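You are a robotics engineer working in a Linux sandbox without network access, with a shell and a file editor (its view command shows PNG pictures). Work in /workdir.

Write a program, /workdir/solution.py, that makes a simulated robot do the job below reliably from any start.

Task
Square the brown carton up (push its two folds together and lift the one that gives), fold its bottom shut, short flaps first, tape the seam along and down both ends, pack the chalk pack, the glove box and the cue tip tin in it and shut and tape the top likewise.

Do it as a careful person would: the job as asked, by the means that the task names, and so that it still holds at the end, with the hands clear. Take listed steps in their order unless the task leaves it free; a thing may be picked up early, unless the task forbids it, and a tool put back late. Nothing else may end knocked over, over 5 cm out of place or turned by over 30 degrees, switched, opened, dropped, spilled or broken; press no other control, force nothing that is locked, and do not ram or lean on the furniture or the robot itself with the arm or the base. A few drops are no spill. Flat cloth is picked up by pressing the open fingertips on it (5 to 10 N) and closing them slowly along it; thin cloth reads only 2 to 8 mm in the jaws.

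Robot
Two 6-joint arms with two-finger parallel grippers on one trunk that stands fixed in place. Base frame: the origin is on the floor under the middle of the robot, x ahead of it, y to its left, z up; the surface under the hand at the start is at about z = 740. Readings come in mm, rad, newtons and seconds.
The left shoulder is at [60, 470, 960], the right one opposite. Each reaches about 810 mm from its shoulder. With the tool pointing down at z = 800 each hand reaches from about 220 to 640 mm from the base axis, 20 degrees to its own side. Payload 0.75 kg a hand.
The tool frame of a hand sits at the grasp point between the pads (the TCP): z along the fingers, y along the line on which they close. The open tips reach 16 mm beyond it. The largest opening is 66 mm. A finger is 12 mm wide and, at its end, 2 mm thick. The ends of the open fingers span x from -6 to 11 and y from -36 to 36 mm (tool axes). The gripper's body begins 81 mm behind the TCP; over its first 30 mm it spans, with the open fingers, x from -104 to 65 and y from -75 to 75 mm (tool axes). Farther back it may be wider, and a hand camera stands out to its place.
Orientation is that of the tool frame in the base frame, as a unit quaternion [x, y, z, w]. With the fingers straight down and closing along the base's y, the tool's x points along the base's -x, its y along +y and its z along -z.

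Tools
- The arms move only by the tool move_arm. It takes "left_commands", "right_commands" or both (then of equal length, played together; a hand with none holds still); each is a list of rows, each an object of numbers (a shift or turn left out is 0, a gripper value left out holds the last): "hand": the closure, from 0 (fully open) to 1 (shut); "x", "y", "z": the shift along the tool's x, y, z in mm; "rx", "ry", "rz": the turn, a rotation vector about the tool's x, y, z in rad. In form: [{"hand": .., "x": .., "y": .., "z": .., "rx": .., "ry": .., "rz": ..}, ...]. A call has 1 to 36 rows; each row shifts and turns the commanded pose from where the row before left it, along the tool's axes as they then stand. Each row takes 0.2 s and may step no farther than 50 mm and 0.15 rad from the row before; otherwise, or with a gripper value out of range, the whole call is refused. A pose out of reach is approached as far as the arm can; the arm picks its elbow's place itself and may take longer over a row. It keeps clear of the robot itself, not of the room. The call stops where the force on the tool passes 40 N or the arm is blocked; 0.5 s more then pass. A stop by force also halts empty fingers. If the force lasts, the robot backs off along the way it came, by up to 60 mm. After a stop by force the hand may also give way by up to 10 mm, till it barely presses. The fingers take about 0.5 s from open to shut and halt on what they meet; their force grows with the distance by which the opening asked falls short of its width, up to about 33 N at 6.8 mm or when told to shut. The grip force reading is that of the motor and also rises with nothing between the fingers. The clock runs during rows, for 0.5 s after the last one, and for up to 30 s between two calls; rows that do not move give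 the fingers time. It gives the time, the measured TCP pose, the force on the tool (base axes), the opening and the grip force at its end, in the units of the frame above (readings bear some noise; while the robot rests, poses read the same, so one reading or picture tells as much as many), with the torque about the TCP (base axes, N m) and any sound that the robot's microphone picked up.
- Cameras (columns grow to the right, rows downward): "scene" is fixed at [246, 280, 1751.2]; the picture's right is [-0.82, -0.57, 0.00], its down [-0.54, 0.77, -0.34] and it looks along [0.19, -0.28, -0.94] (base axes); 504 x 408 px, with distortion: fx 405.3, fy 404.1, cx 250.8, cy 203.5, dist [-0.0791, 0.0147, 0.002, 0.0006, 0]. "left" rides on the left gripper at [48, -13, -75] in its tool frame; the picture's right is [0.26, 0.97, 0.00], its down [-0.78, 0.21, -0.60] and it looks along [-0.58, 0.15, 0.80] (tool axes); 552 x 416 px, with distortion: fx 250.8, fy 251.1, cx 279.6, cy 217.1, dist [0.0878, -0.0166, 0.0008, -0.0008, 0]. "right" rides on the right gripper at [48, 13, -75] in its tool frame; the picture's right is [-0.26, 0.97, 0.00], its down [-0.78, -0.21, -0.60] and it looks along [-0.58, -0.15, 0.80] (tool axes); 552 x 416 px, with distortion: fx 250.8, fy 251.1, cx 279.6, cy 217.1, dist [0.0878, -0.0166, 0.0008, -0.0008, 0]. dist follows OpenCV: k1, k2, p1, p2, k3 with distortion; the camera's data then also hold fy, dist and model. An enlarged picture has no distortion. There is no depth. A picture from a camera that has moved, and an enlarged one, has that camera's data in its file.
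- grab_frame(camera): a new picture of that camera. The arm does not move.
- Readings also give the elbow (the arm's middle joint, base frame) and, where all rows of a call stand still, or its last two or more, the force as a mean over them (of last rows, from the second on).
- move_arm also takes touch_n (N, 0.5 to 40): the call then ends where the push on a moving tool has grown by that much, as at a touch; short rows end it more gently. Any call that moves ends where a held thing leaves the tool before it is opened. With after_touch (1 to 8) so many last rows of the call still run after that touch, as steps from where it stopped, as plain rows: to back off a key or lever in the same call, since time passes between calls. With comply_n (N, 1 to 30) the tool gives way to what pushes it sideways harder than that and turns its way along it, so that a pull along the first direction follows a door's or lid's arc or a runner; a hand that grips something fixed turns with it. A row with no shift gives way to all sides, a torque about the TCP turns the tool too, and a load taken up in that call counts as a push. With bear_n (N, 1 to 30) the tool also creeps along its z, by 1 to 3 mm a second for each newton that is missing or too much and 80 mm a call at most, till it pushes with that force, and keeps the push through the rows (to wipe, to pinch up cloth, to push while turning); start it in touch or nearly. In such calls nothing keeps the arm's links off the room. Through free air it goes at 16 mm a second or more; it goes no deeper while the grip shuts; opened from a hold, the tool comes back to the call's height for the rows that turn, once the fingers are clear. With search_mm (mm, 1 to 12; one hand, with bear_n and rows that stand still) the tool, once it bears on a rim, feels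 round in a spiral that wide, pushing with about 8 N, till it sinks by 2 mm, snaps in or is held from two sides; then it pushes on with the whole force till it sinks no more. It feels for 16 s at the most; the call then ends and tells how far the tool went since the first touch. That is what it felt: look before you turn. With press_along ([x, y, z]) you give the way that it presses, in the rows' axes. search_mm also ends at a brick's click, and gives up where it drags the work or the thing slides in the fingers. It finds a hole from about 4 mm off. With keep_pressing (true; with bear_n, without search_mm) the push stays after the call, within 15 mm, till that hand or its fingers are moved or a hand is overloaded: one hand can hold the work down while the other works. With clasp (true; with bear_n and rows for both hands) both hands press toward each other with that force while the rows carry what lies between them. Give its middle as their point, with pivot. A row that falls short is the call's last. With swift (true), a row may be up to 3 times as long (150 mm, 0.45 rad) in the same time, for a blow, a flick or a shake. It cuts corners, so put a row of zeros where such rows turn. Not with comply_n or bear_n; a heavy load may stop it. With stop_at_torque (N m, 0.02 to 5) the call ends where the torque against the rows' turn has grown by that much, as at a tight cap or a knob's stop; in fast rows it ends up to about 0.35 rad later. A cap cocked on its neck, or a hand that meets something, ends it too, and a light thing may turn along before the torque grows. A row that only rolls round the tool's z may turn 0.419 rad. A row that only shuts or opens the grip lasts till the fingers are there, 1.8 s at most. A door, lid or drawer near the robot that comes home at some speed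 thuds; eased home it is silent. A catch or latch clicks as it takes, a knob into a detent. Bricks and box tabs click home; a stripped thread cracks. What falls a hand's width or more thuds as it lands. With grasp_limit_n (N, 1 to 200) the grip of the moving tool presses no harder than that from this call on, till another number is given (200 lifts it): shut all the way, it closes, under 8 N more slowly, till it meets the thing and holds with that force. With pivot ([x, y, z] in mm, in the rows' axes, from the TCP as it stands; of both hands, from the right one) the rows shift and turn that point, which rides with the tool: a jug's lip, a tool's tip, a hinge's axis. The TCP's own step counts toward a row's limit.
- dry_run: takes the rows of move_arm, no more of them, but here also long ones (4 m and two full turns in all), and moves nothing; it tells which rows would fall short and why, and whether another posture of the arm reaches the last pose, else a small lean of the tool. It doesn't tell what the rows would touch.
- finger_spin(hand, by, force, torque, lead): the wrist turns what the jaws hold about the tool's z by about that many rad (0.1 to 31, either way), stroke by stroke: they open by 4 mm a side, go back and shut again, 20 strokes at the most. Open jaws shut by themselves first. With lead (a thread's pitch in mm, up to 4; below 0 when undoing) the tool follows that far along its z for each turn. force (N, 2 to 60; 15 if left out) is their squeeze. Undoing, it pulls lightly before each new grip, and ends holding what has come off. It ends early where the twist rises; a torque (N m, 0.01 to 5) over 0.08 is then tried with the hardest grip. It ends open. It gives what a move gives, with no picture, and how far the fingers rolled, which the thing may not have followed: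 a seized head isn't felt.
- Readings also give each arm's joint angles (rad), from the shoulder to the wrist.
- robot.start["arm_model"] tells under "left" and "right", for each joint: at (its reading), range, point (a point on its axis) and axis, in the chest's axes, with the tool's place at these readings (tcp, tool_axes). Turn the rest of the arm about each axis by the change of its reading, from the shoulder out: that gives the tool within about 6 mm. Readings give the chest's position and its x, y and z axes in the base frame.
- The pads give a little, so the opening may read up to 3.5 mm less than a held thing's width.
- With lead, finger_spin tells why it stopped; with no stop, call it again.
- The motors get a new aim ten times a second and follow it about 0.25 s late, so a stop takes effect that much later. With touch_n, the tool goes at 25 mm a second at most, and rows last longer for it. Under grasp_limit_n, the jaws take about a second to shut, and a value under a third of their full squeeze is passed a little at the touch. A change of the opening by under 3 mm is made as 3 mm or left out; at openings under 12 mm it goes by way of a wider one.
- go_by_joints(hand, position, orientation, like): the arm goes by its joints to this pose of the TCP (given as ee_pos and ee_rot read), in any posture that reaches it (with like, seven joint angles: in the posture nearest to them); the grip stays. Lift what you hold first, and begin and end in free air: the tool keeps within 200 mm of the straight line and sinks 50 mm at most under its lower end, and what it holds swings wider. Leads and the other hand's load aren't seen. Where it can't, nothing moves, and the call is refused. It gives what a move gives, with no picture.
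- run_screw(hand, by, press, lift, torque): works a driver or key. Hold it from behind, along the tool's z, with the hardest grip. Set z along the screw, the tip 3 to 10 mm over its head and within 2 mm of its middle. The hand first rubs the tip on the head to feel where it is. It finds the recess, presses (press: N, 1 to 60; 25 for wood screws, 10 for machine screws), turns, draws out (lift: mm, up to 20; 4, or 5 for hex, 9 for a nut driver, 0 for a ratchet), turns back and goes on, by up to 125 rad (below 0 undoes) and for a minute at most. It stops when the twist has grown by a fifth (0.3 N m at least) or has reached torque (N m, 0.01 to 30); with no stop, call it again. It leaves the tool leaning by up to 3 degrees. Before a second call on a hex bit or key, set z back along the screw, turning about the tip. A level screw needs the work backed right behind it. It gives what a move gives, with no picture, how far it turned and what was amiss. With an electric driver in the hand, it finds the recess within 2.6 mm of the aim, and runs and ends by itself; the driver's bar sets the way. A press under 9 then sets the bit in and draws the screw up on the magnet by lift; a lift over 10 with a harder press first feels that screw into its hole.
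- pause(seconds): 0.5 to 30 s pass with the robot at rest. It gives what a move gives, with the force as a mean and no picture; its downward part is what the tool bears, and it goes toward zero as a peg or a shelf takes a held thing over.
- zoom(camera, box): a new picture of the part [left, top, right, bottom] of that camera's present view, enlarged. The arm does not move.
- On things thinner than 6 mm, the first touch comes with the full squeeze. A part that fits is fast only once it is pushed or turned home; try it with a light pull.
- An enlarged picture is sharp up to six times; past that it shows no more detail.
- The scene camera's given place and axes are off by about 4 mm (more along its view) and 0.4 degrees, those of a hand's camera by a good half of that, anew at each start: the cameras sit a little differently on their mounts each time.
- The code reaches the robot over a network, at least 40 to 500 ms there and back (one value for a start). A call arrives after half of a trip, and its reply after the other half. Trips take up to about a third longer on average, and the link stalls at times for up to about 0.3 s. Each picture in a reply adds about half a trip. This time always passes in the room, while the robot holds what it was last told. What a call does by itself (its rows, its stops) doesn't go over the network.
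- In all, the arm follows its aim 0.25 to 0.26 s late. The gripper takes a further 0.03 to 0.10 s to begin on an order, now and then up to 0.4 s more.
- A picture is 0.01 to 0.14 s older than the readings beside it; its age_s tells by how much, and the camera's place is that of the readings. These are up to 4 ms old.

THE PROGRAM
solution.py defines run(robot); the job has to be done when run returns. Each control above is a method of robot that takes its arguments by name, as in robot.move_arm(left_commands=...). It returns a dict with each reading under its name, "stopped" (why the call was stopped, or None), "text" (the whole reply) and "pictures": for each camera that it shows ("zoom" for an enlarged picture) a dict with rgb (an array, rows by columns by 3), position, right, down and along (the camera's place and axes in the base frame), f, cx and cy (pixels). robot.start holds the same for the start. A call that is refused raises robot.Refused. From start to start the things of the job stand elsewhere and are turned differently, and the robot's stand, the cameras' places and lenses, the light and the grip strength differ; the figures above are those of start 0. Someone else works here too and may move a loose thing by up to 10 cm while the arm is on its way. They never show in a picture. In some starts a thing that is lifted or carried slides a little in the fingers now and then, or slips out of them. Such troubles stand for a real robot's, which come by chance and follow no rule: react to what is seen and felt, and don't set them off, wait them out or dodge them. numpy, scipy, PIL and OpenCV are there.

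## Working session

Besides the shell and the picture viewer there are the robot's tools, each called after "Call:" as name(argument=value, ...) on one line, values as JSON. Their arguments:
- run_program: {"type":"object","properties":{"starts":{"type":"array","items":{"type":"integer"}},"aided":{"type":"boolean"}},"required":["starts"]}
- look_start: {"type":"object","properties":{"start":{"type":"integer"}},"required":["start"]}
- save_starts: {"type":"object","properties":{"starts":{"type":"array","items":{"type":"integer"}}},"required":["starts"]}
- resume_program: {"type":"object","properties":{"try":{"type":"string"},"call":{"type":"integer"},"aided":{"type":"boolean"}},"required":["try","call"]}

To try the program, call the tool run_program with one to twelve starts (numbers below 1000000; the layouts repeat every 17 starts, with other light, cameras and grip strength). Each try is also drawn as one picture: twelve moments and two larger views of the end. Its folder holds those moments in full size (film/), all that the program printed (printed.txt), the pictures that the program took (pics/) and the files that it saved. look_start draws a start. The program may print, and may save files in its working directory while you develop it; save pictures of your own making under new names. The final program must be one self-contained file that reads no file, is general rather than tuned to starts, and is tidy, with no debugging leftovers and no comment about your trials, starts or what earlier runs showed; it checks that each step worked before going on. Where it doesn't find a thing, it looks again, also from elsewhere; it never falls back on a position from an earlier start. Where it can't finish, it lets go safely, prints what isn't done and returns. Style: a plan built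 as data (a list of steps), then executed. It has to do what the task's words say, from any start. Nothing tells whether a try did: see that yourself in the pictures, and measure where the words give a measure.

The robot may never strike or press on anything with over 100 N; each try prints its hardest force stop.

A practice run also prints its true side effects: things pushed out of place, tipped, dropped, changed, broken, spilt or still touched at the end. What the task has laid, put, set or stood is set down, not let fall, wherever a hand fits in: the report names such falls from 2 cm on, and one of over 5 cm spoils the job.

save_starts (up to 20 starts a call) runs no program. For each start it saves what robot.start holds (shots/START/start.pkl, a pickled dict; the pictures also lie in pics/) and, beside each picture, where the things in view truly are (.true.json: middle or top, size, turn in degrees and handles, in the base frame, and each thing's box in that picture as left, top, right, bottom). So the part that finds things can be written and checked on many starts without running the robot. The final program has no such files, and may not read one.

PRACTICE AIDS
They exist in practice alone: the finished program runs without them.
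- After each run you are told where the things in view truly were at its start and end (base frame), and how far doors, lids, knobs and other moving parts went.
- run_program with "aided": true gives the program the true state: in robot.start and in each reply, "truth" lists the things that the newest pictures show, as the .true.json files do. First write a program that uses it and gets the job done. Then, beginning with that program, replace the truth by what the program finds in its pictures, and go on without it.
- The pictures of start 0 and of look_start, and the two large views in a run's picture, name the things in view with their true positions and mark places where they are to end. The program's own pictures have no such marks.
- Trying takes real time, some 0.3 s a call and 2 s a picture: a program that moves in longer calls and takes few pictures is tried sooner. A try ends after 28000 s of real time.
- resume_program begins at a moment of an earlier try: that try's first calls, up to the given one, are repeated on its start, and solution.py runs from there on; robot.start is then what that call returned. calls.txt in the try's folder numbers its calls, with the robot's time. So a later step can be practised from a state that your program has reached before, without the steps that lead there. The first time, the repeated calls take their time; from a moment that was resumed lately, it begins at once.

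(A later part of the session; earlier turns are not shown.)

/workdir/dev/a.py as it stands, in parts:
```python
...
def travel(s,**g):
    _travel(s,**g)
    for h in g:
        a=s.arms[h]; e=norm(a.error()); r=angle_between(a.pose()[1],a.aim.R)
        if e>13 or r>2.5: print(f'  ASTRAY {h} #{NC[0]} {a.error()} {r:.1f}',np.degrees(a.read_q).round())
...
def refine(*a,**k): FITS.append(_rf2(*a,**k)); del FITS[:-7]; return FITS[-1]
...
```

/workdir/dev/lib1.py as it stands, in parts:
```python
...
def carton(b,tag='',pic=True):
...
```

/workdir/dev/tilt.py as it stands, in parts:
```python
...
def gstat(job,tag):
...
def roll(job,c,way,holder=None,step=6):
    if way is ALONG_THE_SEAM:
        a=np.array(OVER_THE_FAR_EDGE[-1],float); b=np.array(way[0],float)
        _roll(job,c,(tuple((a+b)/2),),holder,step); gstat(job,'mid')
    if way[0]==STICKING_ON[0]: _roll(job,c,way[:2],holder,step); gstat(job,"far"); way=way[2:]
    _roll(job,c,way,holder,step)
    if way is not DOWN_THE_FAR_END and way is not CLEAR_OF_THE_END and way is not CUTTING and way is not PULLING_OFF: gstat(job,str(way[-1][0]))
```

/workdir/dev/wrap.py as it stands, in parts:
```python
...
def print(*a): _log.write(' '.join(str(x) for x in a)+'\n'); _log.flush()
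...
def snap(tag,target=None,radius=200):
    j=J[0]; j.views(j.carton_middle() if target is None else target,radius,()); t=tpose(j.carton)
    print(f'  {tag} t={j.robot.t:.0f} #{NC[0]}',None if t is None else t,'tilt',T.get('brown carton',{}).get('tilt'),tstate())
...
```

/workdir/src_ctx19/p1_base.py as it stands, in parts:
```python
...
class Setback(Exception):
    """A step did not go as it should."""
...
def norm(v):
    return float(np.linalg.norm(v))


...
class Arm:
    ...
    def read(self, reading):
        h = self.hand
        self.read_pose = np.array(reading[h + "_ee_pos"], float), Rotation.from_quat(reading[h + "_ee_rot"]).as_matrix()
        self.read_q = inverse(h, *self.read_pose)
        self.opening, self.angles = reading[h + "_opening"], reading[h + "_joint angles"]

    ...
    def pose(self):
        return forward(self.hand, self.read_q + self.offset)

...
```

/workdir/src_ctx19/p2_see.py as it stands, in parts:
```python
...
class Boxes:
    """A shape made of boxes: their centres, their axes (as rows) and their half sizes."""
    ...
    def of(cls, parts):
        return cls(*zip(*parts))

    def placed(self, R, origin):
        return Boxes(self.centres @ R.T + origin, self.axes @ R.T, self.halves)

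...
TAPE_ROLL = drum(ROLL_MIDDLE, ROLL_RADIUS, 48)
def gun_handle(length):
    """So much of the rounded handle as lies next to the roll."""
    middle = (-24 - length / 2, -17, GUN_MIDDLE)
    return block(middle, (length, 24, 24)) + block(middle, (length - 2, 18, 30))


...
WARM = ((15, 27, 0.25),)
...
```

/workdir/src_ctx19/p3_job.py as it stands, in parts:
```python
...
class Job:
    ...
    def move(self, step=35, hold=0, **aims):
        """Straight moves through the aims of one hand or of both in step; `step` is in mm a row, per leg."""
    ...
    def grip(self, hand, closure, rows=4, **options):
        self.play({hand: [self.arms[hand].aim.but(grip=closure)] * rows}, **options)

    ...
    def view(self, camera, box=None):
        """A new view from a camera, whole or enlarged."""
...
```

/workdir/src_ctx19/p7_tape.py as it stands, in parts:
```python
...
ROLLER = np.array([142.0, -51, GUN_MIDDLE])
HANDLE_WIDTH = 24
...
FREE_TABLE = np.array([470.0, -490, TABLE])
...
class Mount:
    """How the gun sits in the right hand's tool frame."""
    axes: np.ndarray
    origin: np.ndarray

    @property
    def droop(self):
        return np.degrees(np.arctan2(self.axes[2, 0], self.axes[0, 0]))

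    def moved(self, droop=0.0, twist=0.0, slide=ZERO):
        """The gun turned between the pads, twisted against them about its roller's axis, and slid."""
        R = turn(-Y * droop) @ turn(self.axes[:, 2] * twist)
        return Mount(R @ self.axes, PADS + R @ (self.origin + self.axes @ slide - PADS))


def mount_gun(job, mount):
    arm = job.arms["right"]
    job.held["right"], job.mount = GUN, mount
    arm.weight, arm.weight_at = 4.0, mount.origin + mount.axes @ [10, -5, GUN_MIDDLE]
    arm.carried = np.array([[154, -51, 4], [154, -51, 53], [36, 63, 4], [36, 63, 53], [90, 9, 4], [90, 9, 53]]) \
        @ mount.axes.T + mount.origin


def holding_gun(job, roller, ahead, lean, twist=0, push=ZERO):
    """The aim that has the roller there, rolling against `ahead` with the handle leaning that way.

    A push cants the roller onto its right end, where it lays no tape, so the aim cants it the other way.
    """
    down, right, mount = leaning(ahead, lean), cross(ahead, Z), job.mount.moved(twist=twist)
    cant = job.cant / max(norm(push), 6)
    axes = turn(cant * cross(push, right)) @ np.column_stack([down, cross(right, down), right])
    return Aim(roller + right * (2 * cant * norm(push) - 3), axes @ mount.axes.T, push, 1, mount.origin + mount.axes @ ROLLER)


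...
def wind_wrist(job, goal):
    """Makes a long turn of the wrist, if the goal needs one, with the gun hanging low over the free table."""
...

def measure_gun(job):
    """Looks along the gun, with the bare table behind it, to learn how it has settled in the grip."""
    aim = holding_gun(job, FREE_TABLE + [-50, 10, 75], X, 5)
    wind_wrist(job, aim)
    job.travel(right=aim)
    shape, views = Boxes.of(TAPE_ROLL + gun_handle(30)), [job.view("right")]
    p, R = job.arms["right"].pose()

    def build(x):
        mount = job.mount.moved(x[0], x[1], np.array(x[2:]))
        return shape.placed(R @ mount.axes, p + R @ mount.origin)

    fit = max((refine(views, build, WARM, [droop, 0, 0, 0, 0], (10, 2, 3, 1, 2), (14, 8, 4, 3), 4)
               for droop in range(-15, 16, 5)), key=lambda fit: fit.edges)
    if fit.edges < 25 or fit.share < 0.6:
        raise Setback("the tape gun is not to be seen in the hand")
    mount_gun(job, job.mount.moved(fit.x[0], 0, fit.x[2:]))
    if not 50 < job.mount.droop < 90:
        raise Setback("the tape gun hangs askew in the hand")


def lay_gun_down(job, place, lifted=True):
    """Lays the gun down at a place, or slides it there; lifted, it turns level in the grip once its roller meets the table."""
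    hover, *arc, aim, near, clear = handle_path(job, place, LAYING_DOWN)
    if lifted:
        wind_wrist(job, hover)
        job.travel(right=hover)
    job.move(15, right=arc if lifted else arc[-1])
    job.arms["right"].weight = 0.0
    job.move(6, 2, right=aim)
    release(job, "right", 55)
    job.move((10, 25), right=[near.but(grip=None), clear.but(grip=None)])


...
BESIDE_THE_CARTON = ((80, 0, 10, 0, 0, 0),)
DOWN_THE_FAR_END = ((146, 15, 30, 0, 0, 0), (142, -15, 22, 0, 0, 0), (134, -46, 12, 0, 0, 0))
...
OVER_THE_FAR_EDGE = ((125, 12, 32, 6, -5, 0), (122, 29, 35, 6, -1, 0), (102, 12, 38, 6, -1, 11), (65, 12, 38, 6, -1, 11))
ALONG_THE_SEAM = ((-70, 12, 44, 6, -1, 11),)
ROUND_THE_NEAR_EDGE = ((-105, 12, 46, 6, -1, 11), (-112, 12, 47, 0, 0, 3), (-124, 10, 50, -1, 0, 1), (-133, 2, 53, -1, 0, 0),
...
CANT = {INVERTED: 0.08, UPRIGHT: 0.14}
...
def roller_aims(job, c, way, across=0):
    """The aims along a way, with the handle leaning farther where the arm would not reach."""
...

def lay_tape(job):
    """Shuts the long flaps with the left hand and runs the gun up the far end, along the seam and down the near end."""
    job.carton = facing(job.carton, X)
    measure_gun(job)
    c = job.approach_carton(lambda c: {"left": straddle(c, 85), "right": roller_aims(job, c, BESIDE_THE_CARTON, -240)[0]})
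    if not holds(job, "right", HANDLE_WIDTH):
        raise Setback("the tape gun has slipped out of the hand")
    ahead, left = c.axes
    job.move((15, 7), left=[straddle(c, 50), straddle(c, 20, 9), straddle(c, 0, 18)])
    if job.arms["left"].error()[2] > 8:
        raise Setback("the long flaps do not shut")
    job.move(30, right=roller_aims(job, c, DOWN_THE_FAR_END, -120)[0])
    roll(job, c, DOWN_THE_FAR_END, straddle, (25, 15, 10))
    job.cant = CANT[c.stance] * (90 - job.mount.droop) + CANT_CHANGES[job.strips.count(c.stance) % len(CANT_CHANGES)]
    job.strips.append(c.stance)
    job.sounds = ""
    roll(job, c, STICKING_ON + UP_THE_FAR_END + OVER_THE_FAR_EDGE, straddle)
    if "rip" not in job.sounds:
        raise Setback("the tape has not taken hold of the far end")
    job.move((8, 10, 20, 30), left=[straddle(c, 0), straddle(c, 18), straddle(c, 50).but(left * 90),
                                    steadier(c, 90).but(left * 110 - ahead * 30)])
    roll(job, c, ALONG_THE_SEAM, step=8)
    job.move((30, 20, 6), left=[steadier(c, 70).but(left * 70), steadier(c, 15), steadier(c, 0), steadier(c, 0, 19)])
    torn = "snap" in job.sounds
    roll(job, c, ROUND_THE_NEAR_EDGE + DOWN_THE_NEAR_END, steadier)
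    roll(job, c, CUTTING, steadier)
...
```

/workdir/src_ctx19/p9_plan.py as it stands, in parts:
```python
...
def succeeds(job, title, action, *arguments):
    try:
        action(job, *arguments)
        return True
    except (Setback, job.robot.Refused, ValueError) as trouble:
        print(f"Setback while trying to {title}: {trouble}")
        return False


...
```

```bash
cd /workdir && cat tools/ed.py | head -12; python3 - <<'E'
f='/workdir/src/p7_tape.py'; s=open(f).read()
a=s.index('def measure_gun(job):'); b=s.index('def lay_gun_down(')
s=s[:a]+'''def seen_mount(job):
    """Looks along the held gun and tells how it sits in the grip; None if that is far from what was thought."""
    shape, views = Boxes.of(TAPE_ROLL + gun_handle(30)), [job.view("right")]
    p, R = job.arms["right"].pose()

    def build(x):
        mount = job.mount.moved(x[0], x[1], np.array(x[2:]))
        return shape.placed(R @ mount.axes, p + R @ mount.origin)

    fit = max((refine(views, build, WARM, [droop, 0, 0, 0, 0], (10, 2, 3, 1, 2), (14, 8, 4, 3), 4)
               for droop in range(-15, 16, 5)), key=lambda fit: fit.edges)
    return job.mount.moved(fit.x[0], 0, fit.x[2:]) if fit.edges > 35 and fit.share > 0.75 else None


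def measure_gun(job):
    """Learns, with the bare table behind the gun, how it has settled in the grip."""
    aim = holding_gun(job, FREE_TABLE + [-50, 10, 75], X, 5)
    wind_wrist(job, aim)
    job.travel(right=aim)
    mount = seen_mount(job)
    if mount is None or not 50 < mount.droop < 90:
        raise Setback("the tape gun hangs askew in the hand")
    mount_gun(job, mount)


def gun_has_slid(job):
    mount = seen_mount(job)
    return mount is None or norm(mount.roller - job.mount.roller) > 12


'''+s[b:]
def sub(o,n):
    global s
    assert s.count(o)==1,o
    s=s.replace(o,n)
sub('''    def moved(self, droop''','''    @property
    def roller(self):
        return self.origin + self.axes @ ROLLER

    def moved(self, droop''')
sub('push, 1, mount.origin + mount.axes @ ROLLER)','push, 1, mount.roller)')
sub('''ALONG_THE_SEAM = ''','''OFF_THE_FAR_END = ((146, 35, 30, 0, 0, 0),)
ALONG_THE_SEAM = ''')
sub('''def lay_tape(job):''','''def break_off(job, c, way, reason):
    """Takes the gun back along a way and aside, while the left hand still holds the carton, and gives the stroke up."""
    roll(job, c, way, straddle, 10)
    job.move(20, right=roller_aims(job, c, OFF_THE_FAR_END, -120) + roller_aims(job, c, BESIDE_THE_CARTON, -240))
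    raise Setback(reason)


def lay_tape(job):''')
sub('''    job.cant = CANT[''','''    if gun_has_slid(job):
        break_off(job, c, DOWN_THE_FAR_END[::-1], "the tape gun has slid in the fingers")
    job.cant = CANT[''')
sub('''    if "rip" not in job.sounds:''','''    if job.arms["right"].opening > HANDLE_WIDTH + 0.5:
        break_off(job, c, OFF_THE_FAR_END, "the roller has caught on the far edge and pried the fingers apart")
    if "rip" not in job.sounds:''')
open(f,'w').write(s)
E
cat > dev/snag.py <<'E'
TRY={}; TRUE=[None]
_mg3=measure_gun
def measure_gun(job):
    _mg3(job); k=job.carton.stance; TRY[k]=TRY.get(k,0)+1; TRUE[0]=job.mount
    if TRY[k]<3: mount_gun(job,job.mount.moved(0,0,np.array([-24.,0,0])))
_ghs=gun_has_slid
def gun_has_slid(job):
    k=TRY[job.carton.stance]; used=job.mount; job.mount=TRUE[0]; m=seen_mount(job); f=max(FITS,key=lambda f:f.edges)
    print(f'  FAR try {k} n{f.edges} s{f.share:.2f} x{f.x}',None if m is None else (m.roller-job.mount.roller)); job.mount=used
    r=_ghs(job); print('  SLID',r); return r and k!=1
_bo=break_off
def break_off(job,c,way,reason):
    snap('BO before'); gstat(job,'bo')
    try: _bo(job,c,way,reason)
    finally: snap('BO after')
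E
tools/mk.sh dev/a.py dev/draw.py dev/tilt.py dev/snag.py "ATTEMPTS=4"
```

```text
def sub(f,a,b,n=1):
    f=f if '/' in f else __import__('glob').glob(f'/workdir/src/{f}*.py')[0]
    s=open(f).read(); assert s.count(a)>=1,(f,a); open(f,'w').write(s.replace(a,b) if n==0 else s.replace(a,b,n))
def cut(f,a,b,new):
    f=f if '/' in f else __import__('glob').glob(f'/workdir/src/{f}*.py')[0]
    s=open(f).read(); i=s.index(a); j=len(s) if b is None else s.index(b,i+1); open(f,'w').write(s[:i]+new+s[j:])
```

Call:
run_program(starts=[153,141,142,158], aided=true)

```text
start 153: the program ran to its end; ended at 1383 s after 748 calls; force stops 0; side effects: none; picture: runs/127_start153/film.png
truly, at the start (base frame, mm): brown carton middle [453.0, -30.0, 742.0], turned -91.0 degrees; chalk pack middle [568.0, 331.0, 753.0], turned 122.0 degrees; brown carton inside top [408.0, -29.0, 818.0], turned -91.0 degrees; glove box middle [475.0, 191.0, 756.0], turned 31.0 degrees; cue tip tin middle [331.0, 147.0, 752.0], turned -173.0 degrees; brown carton back bottom flap middle [361.0, -178.0, 751.0], turned to 0.0 degrees (shut 90.0, open 0.0); brown carton front bottom flap middle [364.0, -28.0, 742.0], turned to 0.0 degrees (shut 90.0, open 0.0); brown carton right bottom flap middle [364.0, -213.0, 744.0], turned to -0.0 degrees (shut 90.0, open 0.0); brown carton left bottom flap middle [369.0, 7.0, 748.0], turned to 0.0 degrees (shut 90.0, open 0.0); brown carton back wall middle [450.0, -180.0, 751.0], turned to 178.0 degrees (shut 90.0, open 0.0); brown carton right wall middle [449.0, -215.0, 744.0], turned to 2.0 degrees (shut 90.0, open 0.0); brown carton left wall middle [454.0, 5.0, 748.0], turned to 2.0 degrees (shut 90.0, open 0.0);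 brown carton back top flap middle [539.0, -182.0, 751.0], turned to 0.0 degrees (shut 90.0, open 0.0); brown carton right top flap middle [534.0, -217.0, 744.0], turned to -0.0 degrees (shut 90.0, open 0.0); brown carton front top flap middle [542.0, -32.0, 742.0], turned to 0.0 degrees (shut 90.0, open 0.0); brown carton left top flap middle [539.0, 3.0, 748.0], turned to 0.0 degrees (shut 90.0, open 0.0)
truly, at the end (base frame, mm): brown carton middle [353.0, -44.0, 792.0], turned 3.0 degrees; brown carton back top flap middle [365.0, -159.0, 843.0], turned to 90.3 degrees (shut 90.0, open 0.0); brown carton left top flap middle [286.0, -123.0, 839.0], turned to 90.0 degrees (shut 90.0, open 0.0); brown carton front top flap middle [355.0, -82.0, 843.0], turned to 90.3 degrees (shut 90.0, open 0.0); brown carton right top flap middle [433.0, -118.0, 839.0], turned to 90.2 degrees (shut 90.0, open 0.0); brown carton back wall middle [367.0, -197.0, 792.0], turned to 92.5 degrees (shut 90.0, open 0.0); brown carton left wall middle [248.0, -126.0, 792.0], turned to 87.5 degrees (shut 90.0, open 0.0); brown carton right wall middle [471.0, -115.0, 792.0], turned to 87.5 degrees (shut 90.0, open 0.0); brown carton back bottom flap middle [365.0, -159.0, 742.0], turned to 90.0 degrees (shut 90.0, open 0.0)
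truly, parts that move: brown carton back bottom flap turns from 90 (shut) to 0 (open) degrees: 0 at the start, 0 to 90.3 on the way, 90 at the end; brown carton front bottom flap turns from 90 (shut) to 0 (open) degrees: 0 at the start, -1.8 to 90.3 on the way, 90 at the end; brown carton right bottom flap turns from 90 (shut) to 0 (open) degrees: -0 at the start, -0 to 150 on the way, 89.7 at the end; brown carton left bottom flap turns from 90 (shut) to 0 (open) degrees: 0 at the start, 0 to 149.8 on the way, 89.7 at the end; brown carton back wall turns from 90 (shut) to 0 (open) degrees: 178 at the start, 45 to 178 on the way, 92.5 at the end; brown carton right wall turns from 90 (shut) to 0 (open) degrees: 2 at the start, 2 to 135 on the way, 87.5 at the end; brown carton left wall turns from 90 (shut) to 0 (open) degrees: 2 at the start, 2 to 135 on the way, 87.5 at the end; brown carton back top flap turns from 90 (shut) to 0 (open) degrees: 0 at the start, -50.5 to 90.3 on the way, 90.3 at the end

start 141: the program ran to its end; ended at 2400 s after 1840 calls; force stops 0; side effects: none; picture: runs/127_start141/film.png
truly, at the start (base frame, mm): brown carton middle [424.0, -86.0, 742.0], turned -88.0 degrees; chalk pack middle [672.0, 221.0, 753.0], turned -28.0 degrees; brown carton inside top [380.0, -88.0, 818.0], turned -88.0 degrees; glove box middle [469.0, 90.0, 756.0], turned 34.0 degrees; cue tip tin middle [347.0, 236.0, 752.0], turned -24.0 degrees; brown carton left wall middle [423.0, -51.0, 748.0], turned to 2.0 degrees (shut 90.0, open 0.0); brown carton left bottom flap middle [338.0, -55.0, 748.0], turned to 0.0 degrees (shut 90.0, open 0.0); brown carton front bottom flap middle [335.0, -90.0, 742.0], turned to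 0.0 degrees (shut 90.0, open 0.0); brown carton left top flap middle [508.0, -48.0, 748.0], turned to 0.0 degrees (shut 90.0, open 0.0); brown carton back bottom flap middle [342.0, -240.0, 751.0], turned to 0.0 degrees (shut 90.0, open 0.0); brown carton front top flap middle [513.0, -83.0, 742.0], turned to 0.0 degrees (shut 90.0, open 0.0); brown carton right bottom flap middle [347.0, -275.0, 744.0], turned to -0.0 degrees (shut 90.0, open 0.0); brown carton back wall middle [431.0, -236.0, 751.0], turned to 178.0 degrees (shut 90.0, open 0.0); brown carton right wall middle [432.0, -271.0, 744.0], turned to 2.0 degrees (shut 90.0, open 0.0); brown carton back top flap middle [519.0, -232.0, 751.0], turned to 0.0 degrees (shut 90.0, open 0.0); brown carton right top flap middle [517.0, -268.0, 744.0], turned to -0.0 degrees (shut 90.0, open 0.0)
truly, at the end (base frame, mm): brown carton middle [355.0, -206.0, 866.0], turned -2.0 degrees; chalk pack middle [672.0, 221.0, 753.0], turned -28.0 degrees; red tape gun middle [666.0, -640.0, 767.0], turned -172.0 degrees; brown carton back bottom flap middle [365.0, -82.0, 941.0], turned to 50.8 degrees (shut 90.0, open 0.0); brown carton back wall middle [366.0, -53.0, 866.0], turned to 92.6 degrees (shut 90.0, open 0.0); brown carton left bottom flap middle [287.0, -129.0, 914.0], turned to 89.0 degrees (shut 90.0, open 0.0); brown carton front bottom flap middle [356.0, -176.0, 940.0], turned to 52.7 degrees (shut 90.0, open 0.0); brown carton right bottom flap middle [434.0, -130.0, 914.0], turned to 89.3 degrees (shut 90.0, open 0.0); brown carton left wall middle [249.0, -126.0, 866.0], turned to 87.4 degrees (shut 90.0, open 0.0)
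truly, parts that move: brown carton left wall turns from 90 (shut) to 0 (open) degrees: 2 at the start, 2 to 135 on the way, 87.4 at the end; brown carton left bottom flap turns from 90 (shut) to 0 (open) degrees: 0 at the start, 0 to 149.8 on the way, 89 at the end; brown carton front bottom flap turns from 90 (shut) to 0 (open) degrees: 0 at the start, -2.5 to 90.3 on the way, 52.7 at the end; brown carton left top flap turns from 90 (shut) to 0 (open) degrees: 0 at the start, 0 to 0 on the way, -0 at the end; brown carton back bottom flap turns from 90 (shut) to 0 (open) degrees: 0 at the start, -1.5 to 87.4 on the way, 50.8 at the end; brown carton front top flap turns from 90 (shut) to 0 (open) degrees: 0 at the start, -1.5 to 4.7 on the way, -0.4 at the end; brown carton right bottom flap turns from 90 (shut) to 0 (open) degrees: -0 at the start, -0 to 149.8 on the way, 89.3 at the end; brown carton back wall turns from 90 (shut) to 0 (open) degrees: 178 at the start, 45 to 178 on the way, 92.6 at the end

start 142: the program ran to its end; ended at 820 s after 430 calls; force stops 0; side effects: none; picture: runs/127_start142/film.png
truly, at the start (base frame, mm): brown carton middle [455.0, -55.0, 742.0], turned -90.0 degrees; chalk pack middle [668.0, 146.0, 753.0], turned 9.0 degrees; brown carton inside top [410.0, -55.0, 818.0], turned -90.0 degrees; glove box middle [440.0, 253.0, 756.0], turned 138.0 degrees; cue tip tin middle [547.0, 111.0, 752.0], turned -84.0 degrees; brown carton back bottom flap middle [366.0, -205.0, 751.0], turned to 0.0 degrees (shut 90.0, open 0.0); brown carton back wall middle [455.0, -205.0, 751.0], turned to 178.0 degrees (shut 90.0, open 0.0); brown carton right bottom flap middle [370.0, -240.0, 744.0], turned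 to -0.0 degrees (shut 90.0, open 0.0); brown carton front bottom flap middle [366.0, -55.0, 742.0], turned to 0.0 degrees (shut 90.0, open 0.0); brown carton right wall middle [455.0, -240.0, 744.0], turned to 2.0 degrees (shut 90.0, open 0.0); brown carton left bottom flap middle [370.0, -20.0, 748.0], turned to 0.0 degrees (shut 90.0, open 0.0); brown carton left wall middle [455.0, -20.0, 748.0], turned to 2.0 degrees (shut 90.0, open 0.0); brown carton back top flap middle [544.0, -205.0, 751.0], turned to 0.0 degrees (shut 90.0, open 0.0); brown carton right top flap middle [540.0, -240.0, 744.0], turned to -0.0 degrees (shut 90.0, open 0.0); brown carton front top flap middle [544.0, -55.0, 742.0], turned to 0.0 degrees (shut 90.0, open 0.0); brown carton left top flap middle [540.0, -20.0, 748.0], turned to 0.0 degrees (shut 90.0, open 0.0)
truly, at the end (base frame, mm): brown carton middle [360.0, 7.0, 783.0], turned -15.0 degrees; chalk pack middle [532.0, 427.0, 753.0], turned -31.0 degrees; brown carton inside top [336.0, -78.0, 791.0], turned -15.0 degrees; glove box middle [440.0, 253.0, 756.0], turned 138.0 degrees; cue tip tin middle [528.0, 310.0, 752.0], turned -69.0 degrees; brown carton back top flap middle [344.0, -65.0, 944.0], turned to 1.0 degrees (shut 90.0, open 0.0); brown carton back wall middle [331.0, -115.0, 872.0], turned to 91.7 degrees (shut 90.0, open 0.0); brown carton left top flap middle [251.0, 23.0, 897.0], turned to 0.9 degrees (shut 90.0, open 0.0); brown carton front top flap middle [373.0, 56.0, 856.0], turned to 1.6 degrees (shut 90.0, open 0.0); brown carton right top flap middle [465.0, -36.0, 897.0], turned to 1.3 degrees (shut 90.0, open 0.0); brown carton back bottom flap middle [326.0, -132.0, 794.0], turned to 52.3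 degrees (shut 90.0, open 0.0); brown carton right wall middle [453.0, -83.0, 828.0], turned to 88.3 degrees (shut 90.0, open 0.0)
truly, parts that move: brown carton back bottom flap turns from 90 (shut) to 0 (open) degrees: 0 at the start, -0.1 to 90.3 on the way, 52.3 at the end; brown carton back wall turns from 90 (shut) to 0 (open) degrees: 178 at the start, 45 to 178 on the way, 91.7 at the end; brown carton right bottom flap turns from 90 (shut) to 0 (open) degrees: -0 at the start, -0 to 150.1 on the way, 88.3 at the end; brown carton front bottom flap turns from 90 (shut) to 0 (open) degrees: 0 at the start, -1.8 to 90.3 on the way, 54.6 at the end; brown carton right wall turns from 90 (shut) to 0 (open) degrees: 2 at the start, 2 to 135 on the way, 88.3 at the end; brown carton left bottom flap turns from 90 (shut) to 0 (open) degrees: 0 at the start, 0 to 149.7 on the way, 88.4 at the end; brown carton left wall turns from 90 (shut) to 0 (open) degrees: 2 at the start, 2 to 135 on the way, 88.3 at the end; brown carton back top flap turns from 90 (shut) to 0 (open) degrees: 0 at the start, -2.9 to 4.1 on the way, 1 at the end

start 158: the program ran to its end; ended at 1252 s after 664 calls; force stops 0; side effects: none; picture: runs/127_start158/film.png
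truly, at the start (base frame, mm): brown carton middle [424.0, -86.0, 742.0], turned -88.0 degrees; chalk pack middle [672.0, 221.0, 753.0], turned -28.0 degrees; brown carton inside top [380.0, -88.0, 818.0], turned -88.0 degrees; glove box middle [469.0, 90.0, 756.0], turned 34.0 degrees; cue tip tin middle [347.0, 236.0, 752.0], turned -24.0 degrees; brown carton left bottom flap middle [338.0, -55.0, 748.0], turned to 0.0 degrees (shut 90.0, open 0.0); brown carton front bottom flap middle [335.0, -90.0, 742.0], turned to 0.0 degrees (shut 90.0, open 0.0); brown carton left wall middle [423.0, -51.0, 748.0], turned to 2.0 degrees (shut 90.0, open 0.0); brown carton back bottom flap middle [342.0, -240.0, 751.0], turned to 0.0 degrees (shut 90.0, open 0.0); brown carton back wall middle [431.0, -236.0, 751.0], turned to 178.0 degrees (shut 90.0, open 0.0); brown carton right bottom flap middle [347.0, -275.0, 744.0], turned to -0.0 degrees (shut 90.0, open 0.0); brown carton left top flap middle [508.0, -48.0, 748.0], turned to 0.0 degrees (shut 90.0, open 0.0); brown carton front top flap middle [513.0, -83.0, 742.0], turned to 0.0 degrees (shut 90.0, open 0.0); brown carton right wall middle [432.0, -271.0, 744.0], turned to 2.0 degrees (shut 90.0, open 0.0); brown carton back top flap middle [519.0, -232.0, 751.0], turned to 0.0 degrees (shut 90.0, open 0.0); brown carton right top flap middle [517.0, -268.0, 744.0], turned to -0.0 degrees (shut 90.0, open 0.0)
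truly, at the end (base frame, mm): brown carton middle [288.0, -51.0, 792.0], turned -3.0 degrees; brown carton back top flap middle [288.0, -194.0, 880.0], turned to 16.7 degrees (shut 90.0, open 0.0); brown carton back wall middle [287.0, -205.0, 792.0], turned to 92.6 degrees (shut 90.0, open 0.0); brown carton back bottom flap middle [289.0, -167.0, 742.0], turned to 90.0 degrees (shut 90.0, open 0.0); brown carton right top flap middle [361.0, -133.0, 838.0], turned to 91.5 degrees (shut 90.0, open 0.0); brown carton left top flap middle [214.0, -123.0, 839.0], turned to 89.6 degrees (shut 90.0, open 0.0); brown carton front top flap middle [286.0, -81.0, 866.0], turned to 53.3 degrees (shut 90.0, open 0.0); brown carton right wall middle [399.0, -133.0, 792.0], turned to 87.4 degrees (shut 90.0, open 0.0); brown carton left wall middle [176.0, -123.0, 792.0], turned to 87.4 degrees (shut 90.0, open 0.0); red tape gun middle [513.0, -472.0, 769.0], turned 28.0 degrees
truly, parts that move: brown carton left bottom flap turns from 90 (shut) to 0 (open) degrees: 0 at the start, 0 to 149.9 on the way, 89.7 at the end; brown carton front bottom flap turns from 90 (shut) to 0 (open) degrees: 0 at the start, -1.8 to 90.3 on the way, 90 at the end; brown carton left wall turns from 90 (shut) to 0 (open) degrees: 2 at the start, 2 to 135 on the way, 87.4 at the end; brown carton back bottom flap turns from 90 (shut) to 0 (open) degrees: 0 at the start, 0 to 90.3 on the way, 90 at the end; brown carton back wall turns from 90 (shut) to 0 (open) degrees: 178 at the start, 45 to 178 on the way, 92.6 at the end; brown carton right bottom flap turns from 90 (shut) to 0 (open) degrees: -0 at the start, -0 to 150 on the way, 89.7 at the end; brown carton left top flap turns from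 90 (shut) to 0 (open) degrees: 0 at the start, -0.2 to 150.4 on the way, 89.6 at the end; brown carton front top flap turns from 90 (shut) to 0 (open) degrees: 0 at the start, -47.5 to 90.4 on the way, 53.3 at the end
```

```bash
cd /workdir; for d in runs/127_start*; do echo "#### $d"; grep -E "^== (6|16|end)|  G (65|bo)|mount|STOP|Setback|FAR|SLID|BO |snap|EXC|GAVE" $d/log.txt | sed -E 's/\| read.*marg [0-9]+//; s/ (bB|lB|fB|rB|bW|lW|rW|gl|ch|cu)[=\[].*//; s/Setback while trying to/SB/; s/ +/ /g' | cut -c1-130; done
```

```text
#### runs/127_start141
== 6 tape the bottom t=310 #192
 STOP 341.7 stopped in row 30 (right hand): the held thing left the tool; the commanded pose is now the measured one
 mount droop 75 @210 n177 s0.76 x25
SB tape the bottom: a move was stopped: stopped in row 30 (right hand): the held thing left the tool; the commanded pose is now th
SB lay the tape gun down: the tape gun lies out of reach
SB lay the tape gun down: the tape gun lies out of reach
SB tape the bottom: the tape gun lies out of reach
SB lay the tape gun down: the tape gun lies out of reach
SB lay the tape gun down: the tape gun lies out of reach
SB tape the bottom: the tape gun lies out of reach
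SB lay the tape gun down: the tape gun lies out of reach
SB lay the tape gun down: the tape gun lies out of reach
SB tape the bottom: the tape gun lies out of reach
SB lay the tape gun down: the tape gun lies out of reach
SB lay the tape gun down: the tape gun lies out of reach
GAVE UP
#### runs/127_start142
SB square the carton up: the carton has been moved
== 6 tape the bottom t=476 #256
 mount droop 71 @277 n66 s0.97 x1
 FAR try 1 n49 s0.98 x[ 0.3 0.3 -1.8 -0. 1.3] [-0.4 0. -1.8]
 SLID True
 G 65 #289 true tilt -1 axis -2 lean 37 roller [121.9 -14.5 -11.9] handle_y -8 op 23.4 F 25.1
 SOUND heard 581.5 snap
 STOP 581.5 stopped in row 9 (right hand): the held thing left the tool; the commanded pose is now the measured one
SB tape the bottom: a move was stopped: stopped in row 9 (right hand): the held thing left the tool; the commanded pose is now the
SB tape the bottom: the carton has been moved
SB tape the bottom: the carton has been moved
SB tape the bottom: the carton has been moved
GAVE UP
#### runs/127_start153
== 6 tape the bottom t=337 #203
 mount droop 72 @224 n71 s0.97 x2
 FAR try 1 n58 s0.97 x[-0.2 0. -1.2 -0.1 0.3] [ 0.7 0.1 -1.4]
 SLID True
 G 65 #236 true tilt -1 axis -2 lean 38 roller [122.7 -11.1 -14.3] handle_y -4 op 24.6 F 22.4
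 BO before t=397 #237 [ 339.4 -137.4 -4. ] tilt 90 
 G bo #238 true tilt -1 axis -2 lean 38 roller [122.7 -11.1 -14.3] handle_y -4 op 24.6 F 22.4
 SOUND heard 404.5 snap
 BO after t=404 #242 [ 339.4 -137.4 -4. ] tilt 90 
SB tape the bottom: the roller has caught on the far edge and pried the fingers apart
 mount droop 74 @286 n75 s1.00 x1
 FAR try 2 n61 s0.95 x[-0.5 -0.1 -1.1 -0.1 0.1] [ 1.8 0.1 -1.6]
 SLID True
 BO before t=512 #295 [ 363. -123.4 -3. ] tilt 90 
 G bo #296 true tilt 0 axis 3 lean 10 roller [131.8 -1.7 -67.3] handle_y -1 op 21.8 F 21.9
 BO after t=519 #300 [ 363. -123.4 -3. ] tilt 90 
SB tape the bottom: the tape gun has slid in the fingers
 mount droop 74 @333 n75 s1.00 x2
 FAR try 3 n64 s0.97 x[-0.1 0.1 -1.1 -0.1 -0.1] [ 0.1 0.1 -1.2]
 SLID False
 G 65 #345 true tilt -2 axis -0 lean 35 roller [52.9 -6.1 9.8] handle_y 2 op 22.8 F 21.5
 SOUND heard 647.5 rip, snap
 STOP 803.1 stopped in row 6 (left hand): the held thing left the tool; the commanded pose is now the measured one
SB pack the glove box: a move was stopped: stopped in row 6 (left hand): the held thing left the tool; the commanded pose is now t
== 16 tape the top t=993 #560
 mount droop 75 @581 n75 s1.00 x1
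 FAR try 1 n66 s0.99 x[ 0.1 -0. 4.4 0. 0.8] [ 1.4 -0. 4.2]
 SLID True
 SOUND heard 1053.5 rip, snap, rip
 G 65 #593 true tilt 0 axis 0 lean 38 roller [123.1 -4.3 -18. ] handle_y -4 op 26.1 F 22.0
 BO before t=1054 #594 [ 354. -125.6 3. ] tilt 90 
 G bo #595 true tilt 0 axis 0 lean 38 roller [123.1 -4.3 -18. ] handle_y -4 op 26.1 F 22.0
 SOUND heard 1057.2 snap
 BO after t=1061 #599 [ 354. -125.6 3. ] tilt 90 
SB tape the top: the roller has caught on the far edge and pried the fingers apart
 mount droop 71 @632 n71 s0.99 x0
 FAR try 2 n67 s1.00 x[-0.1 0.1 -0.7 -0. 0.7] [ 0.8 0. -1.1]
 SLID True
 BO before t=1150 #641 [ 354. -124.6 3. ] tilt 90 
 G bo #642 true tilt 1 axis -2 lean 9 roller [129.1 5.2 -68.2] handle_y -1 op 21.8 F 21.5
 BO after t=1158 #646 [ 354. -124.6 3. ] tilt 90 
SB tape the top: the tape gun has slid in the fingers
 STOP 1171.8 stopped in row 35 (right hand): the held thing left the tool; the commanded pose is now the measured one
SB lay the tape gun down: a move was stopped: stopped in row 35 (right hand): the held thing left the tool; the commanded pose is 
 mount droop 75 @702 n77 s1.00 x3
 FAR try 3 n67 s1.00 x[ 0.3 -0.1 -1.9 -0.1 1.6] [-0.1 0.1 -1.9]
 SLID False
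 G 65 #714 true tilt -2 axis -2 lean 35 roller [54.4 -6.7 9.8] handle_y 5 op 22.8 F 22.3
 SOUND heard 1328.2 snap
== end t=1383 #748
#### runs/127_start158
== 6 tape the bottom t=355 #213
 mount droop 70 @233 n64 s1.00 x1
 FAR try 1 n59 s1.00 x[-0.4 0.1 -1.5 -0. 0.8] [ 1.6 0. -2.2]
 SLID True
 G 65 #245 true tilt 0 axis -2 lean 37 roller [121. -17.2 -9. ] handle_y -13 op 22.8 F 32.9
 SOUND heard 446.1 snap
 STOP 446.1 stopped in row 9 (right hand): the held thing left the tool; the commanded pose is now the measured one
SB tape the bottom: a move was stopped: stopped in row 9 (right hand): the held thing left the tool; the commanded pose is now the
 mount droop 67 @304 n62 s0.97 x-1
 FAR try 2 n61 s1.00 x[ 0.2 0.3 -1. 0. 0.5] [-0.5 -0. -0.9]
 SLID True
 BO before t=567 #313 [ 360.7 -119.3 -2. ] tilt 90 
 G bo #314 true tilt 2 axis -2 lean 9 roller [134.3 3.9 -67.9] handle_y -6 op 21.6 F 32.6
 BO after t=574 #318 [ 360.7 -119.3 -2. ] tilt 90 
SB tape the bottom: the tape gun has slid in the fingers
 mount droop 66 @350 n63 s0.98 x-0
 FAR try 3 n55 s1.00 x[-0.3 0.4 -0.9 0.1 0.5] [ 1. -0.1 -1.4]
 SLID False
 G 65 #362 true tilt 0 axis 1 lean 34 roller [55.5 -1. 9.8] handle_y -3 op 22.0 F 32.7
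 SOUND heard 701.5 snap
== 16 tape the top t=1039 #562
 mount droop 62 @582 n53 s0.90 x-0
 FAR try 1 n46 s0.96 x[-1.1 0.1 -1.3 0.3 0.7] [ 3.4 -0.3 -3.5]
 SLID True
 SOUND heard 1099.2 snap, rip
 G 65 #594 true tilt -3 axis 2 lean 36 roller [124.7 -9.7 -15.5] handle_y -4 op 22.8 F 32.9
 SOUND heard 1107.2 snap
 SOUND heard 1124.2 snap
SB tape the top: the tape has torn on the seam
SB tape the top: a move was stopped: the right arm cannot reach [ 280. -258. 835.]
SB tape the top: a move was stopped: the right arm cannot reach [ 281. -259. 835.]
SB tape the top: a move was stopped: the right arm cannot reach [ 281. -258. 835.]
GAVE UP
```

```bash
cd /workdir && cat src/p*.py > solution.py && python3 -c "import ast;ast.parse(open('solution.py').read())" && wc solution.py final_v2.py && diff final_v2.py solution.py
```

```text
  2252  13316 102432 solution.py
  2227  13190 101467 final_v2.py
  4479  26506 203899 total
1705a1706,1709
>     @property
>     def roller(self):
>         return self.origin + self.axes @ ROLLER
> 
1728c1732
<     return Aim(roller + right * (2 * cant * norm(push) - 3), axes @ mount.axes.T, push, 1, mount.origin + mount.axes @ ROLLER)
---
>     return Aim(roller + right * (2 * cant * norm(push) - 3), axes @ mount.axes.T, push, 1, mount.roller)
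1861,1865c1865,1866
< def measure_gun(job):
<     """Looks along the gun, with the bare table behind it, to learn how it has settled in the grip."""
<     aim = holding_gun(job, FREE_TABLE + [-50, 10, 75], X, 5)
<     wind_wrist(job, aim)
<     job.travel(right=aim)
---
> def seen_mount(job):
>     """Looks along the held gun and tells how it sits in the grip; None if that is far from what was thought."""
1875,1878c1876,1885
<     if fit.edges < 25 or fit.share < 0.6:
<         raise Setback("the tape gun is not to be seen in the hand")
<     mount_gun(job, job.mount.moved(fit.x[0], 0, fit.x[2:]))
<     if not 50 < job.mount.droop < 90:
---
>     return job.mount.moved(fit.x[0], 0, fit.x[2:]) if fit.edges > 35 and fit.share > 0.75 else None
> 
> 
> def measure_gun(job):
>     """Learns, with the bare table behind the gun, how it has settled in the grip."""
>     aim = holding_gun(job, FREE_TABLE + [-50, 10, 75], X, 5)
>     wind_wrist(job, aim)
>     job.travel(right=aim)
>     mount = seen_mount(job)
>     if mount is None or not 50 < mount.droop < 90:
1879a1887,1892
>     mount_gun(job, mount)
> 
> 
> def gun_has_slid(job):
>     mount = seen_mount(job)
>     return mount is None or norm(mount.roller - job.mount.roller) > 12
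1952a1966
> OFF_THE_FAR_END = ((146, 35, 30, 0, 0, 0),)
2002a2017,2023
> def break_off(job, c, way, reason):
>     """Takes the gun back along a way and aside, while the left hand still holds the carton, and gives the stroke up."""
>     roll(job, c, way, straddle, 10)
>     job.move(20, right=roller_aims(job, c, OFF_THE_FAR_END, -120) + roller_aims(job, c, BESIDE_THE_CARTON, -240))
>     raise Setback(reason)
> 
> 
2015a2037,2038
>     if gun_has_slid(job):
>         break_off(job, c, DOWN_THE_FAR_END[::-1], "the tape gun has slid in the fingers")
2019a2043,2044
>     if job.arms["right"].opening > HANDLE_WIDTH + 0.5:
>         break_off(job, c, OFF_THE_FAR_END, "the roller has caught on the far edge and pried the fingers apart")
```

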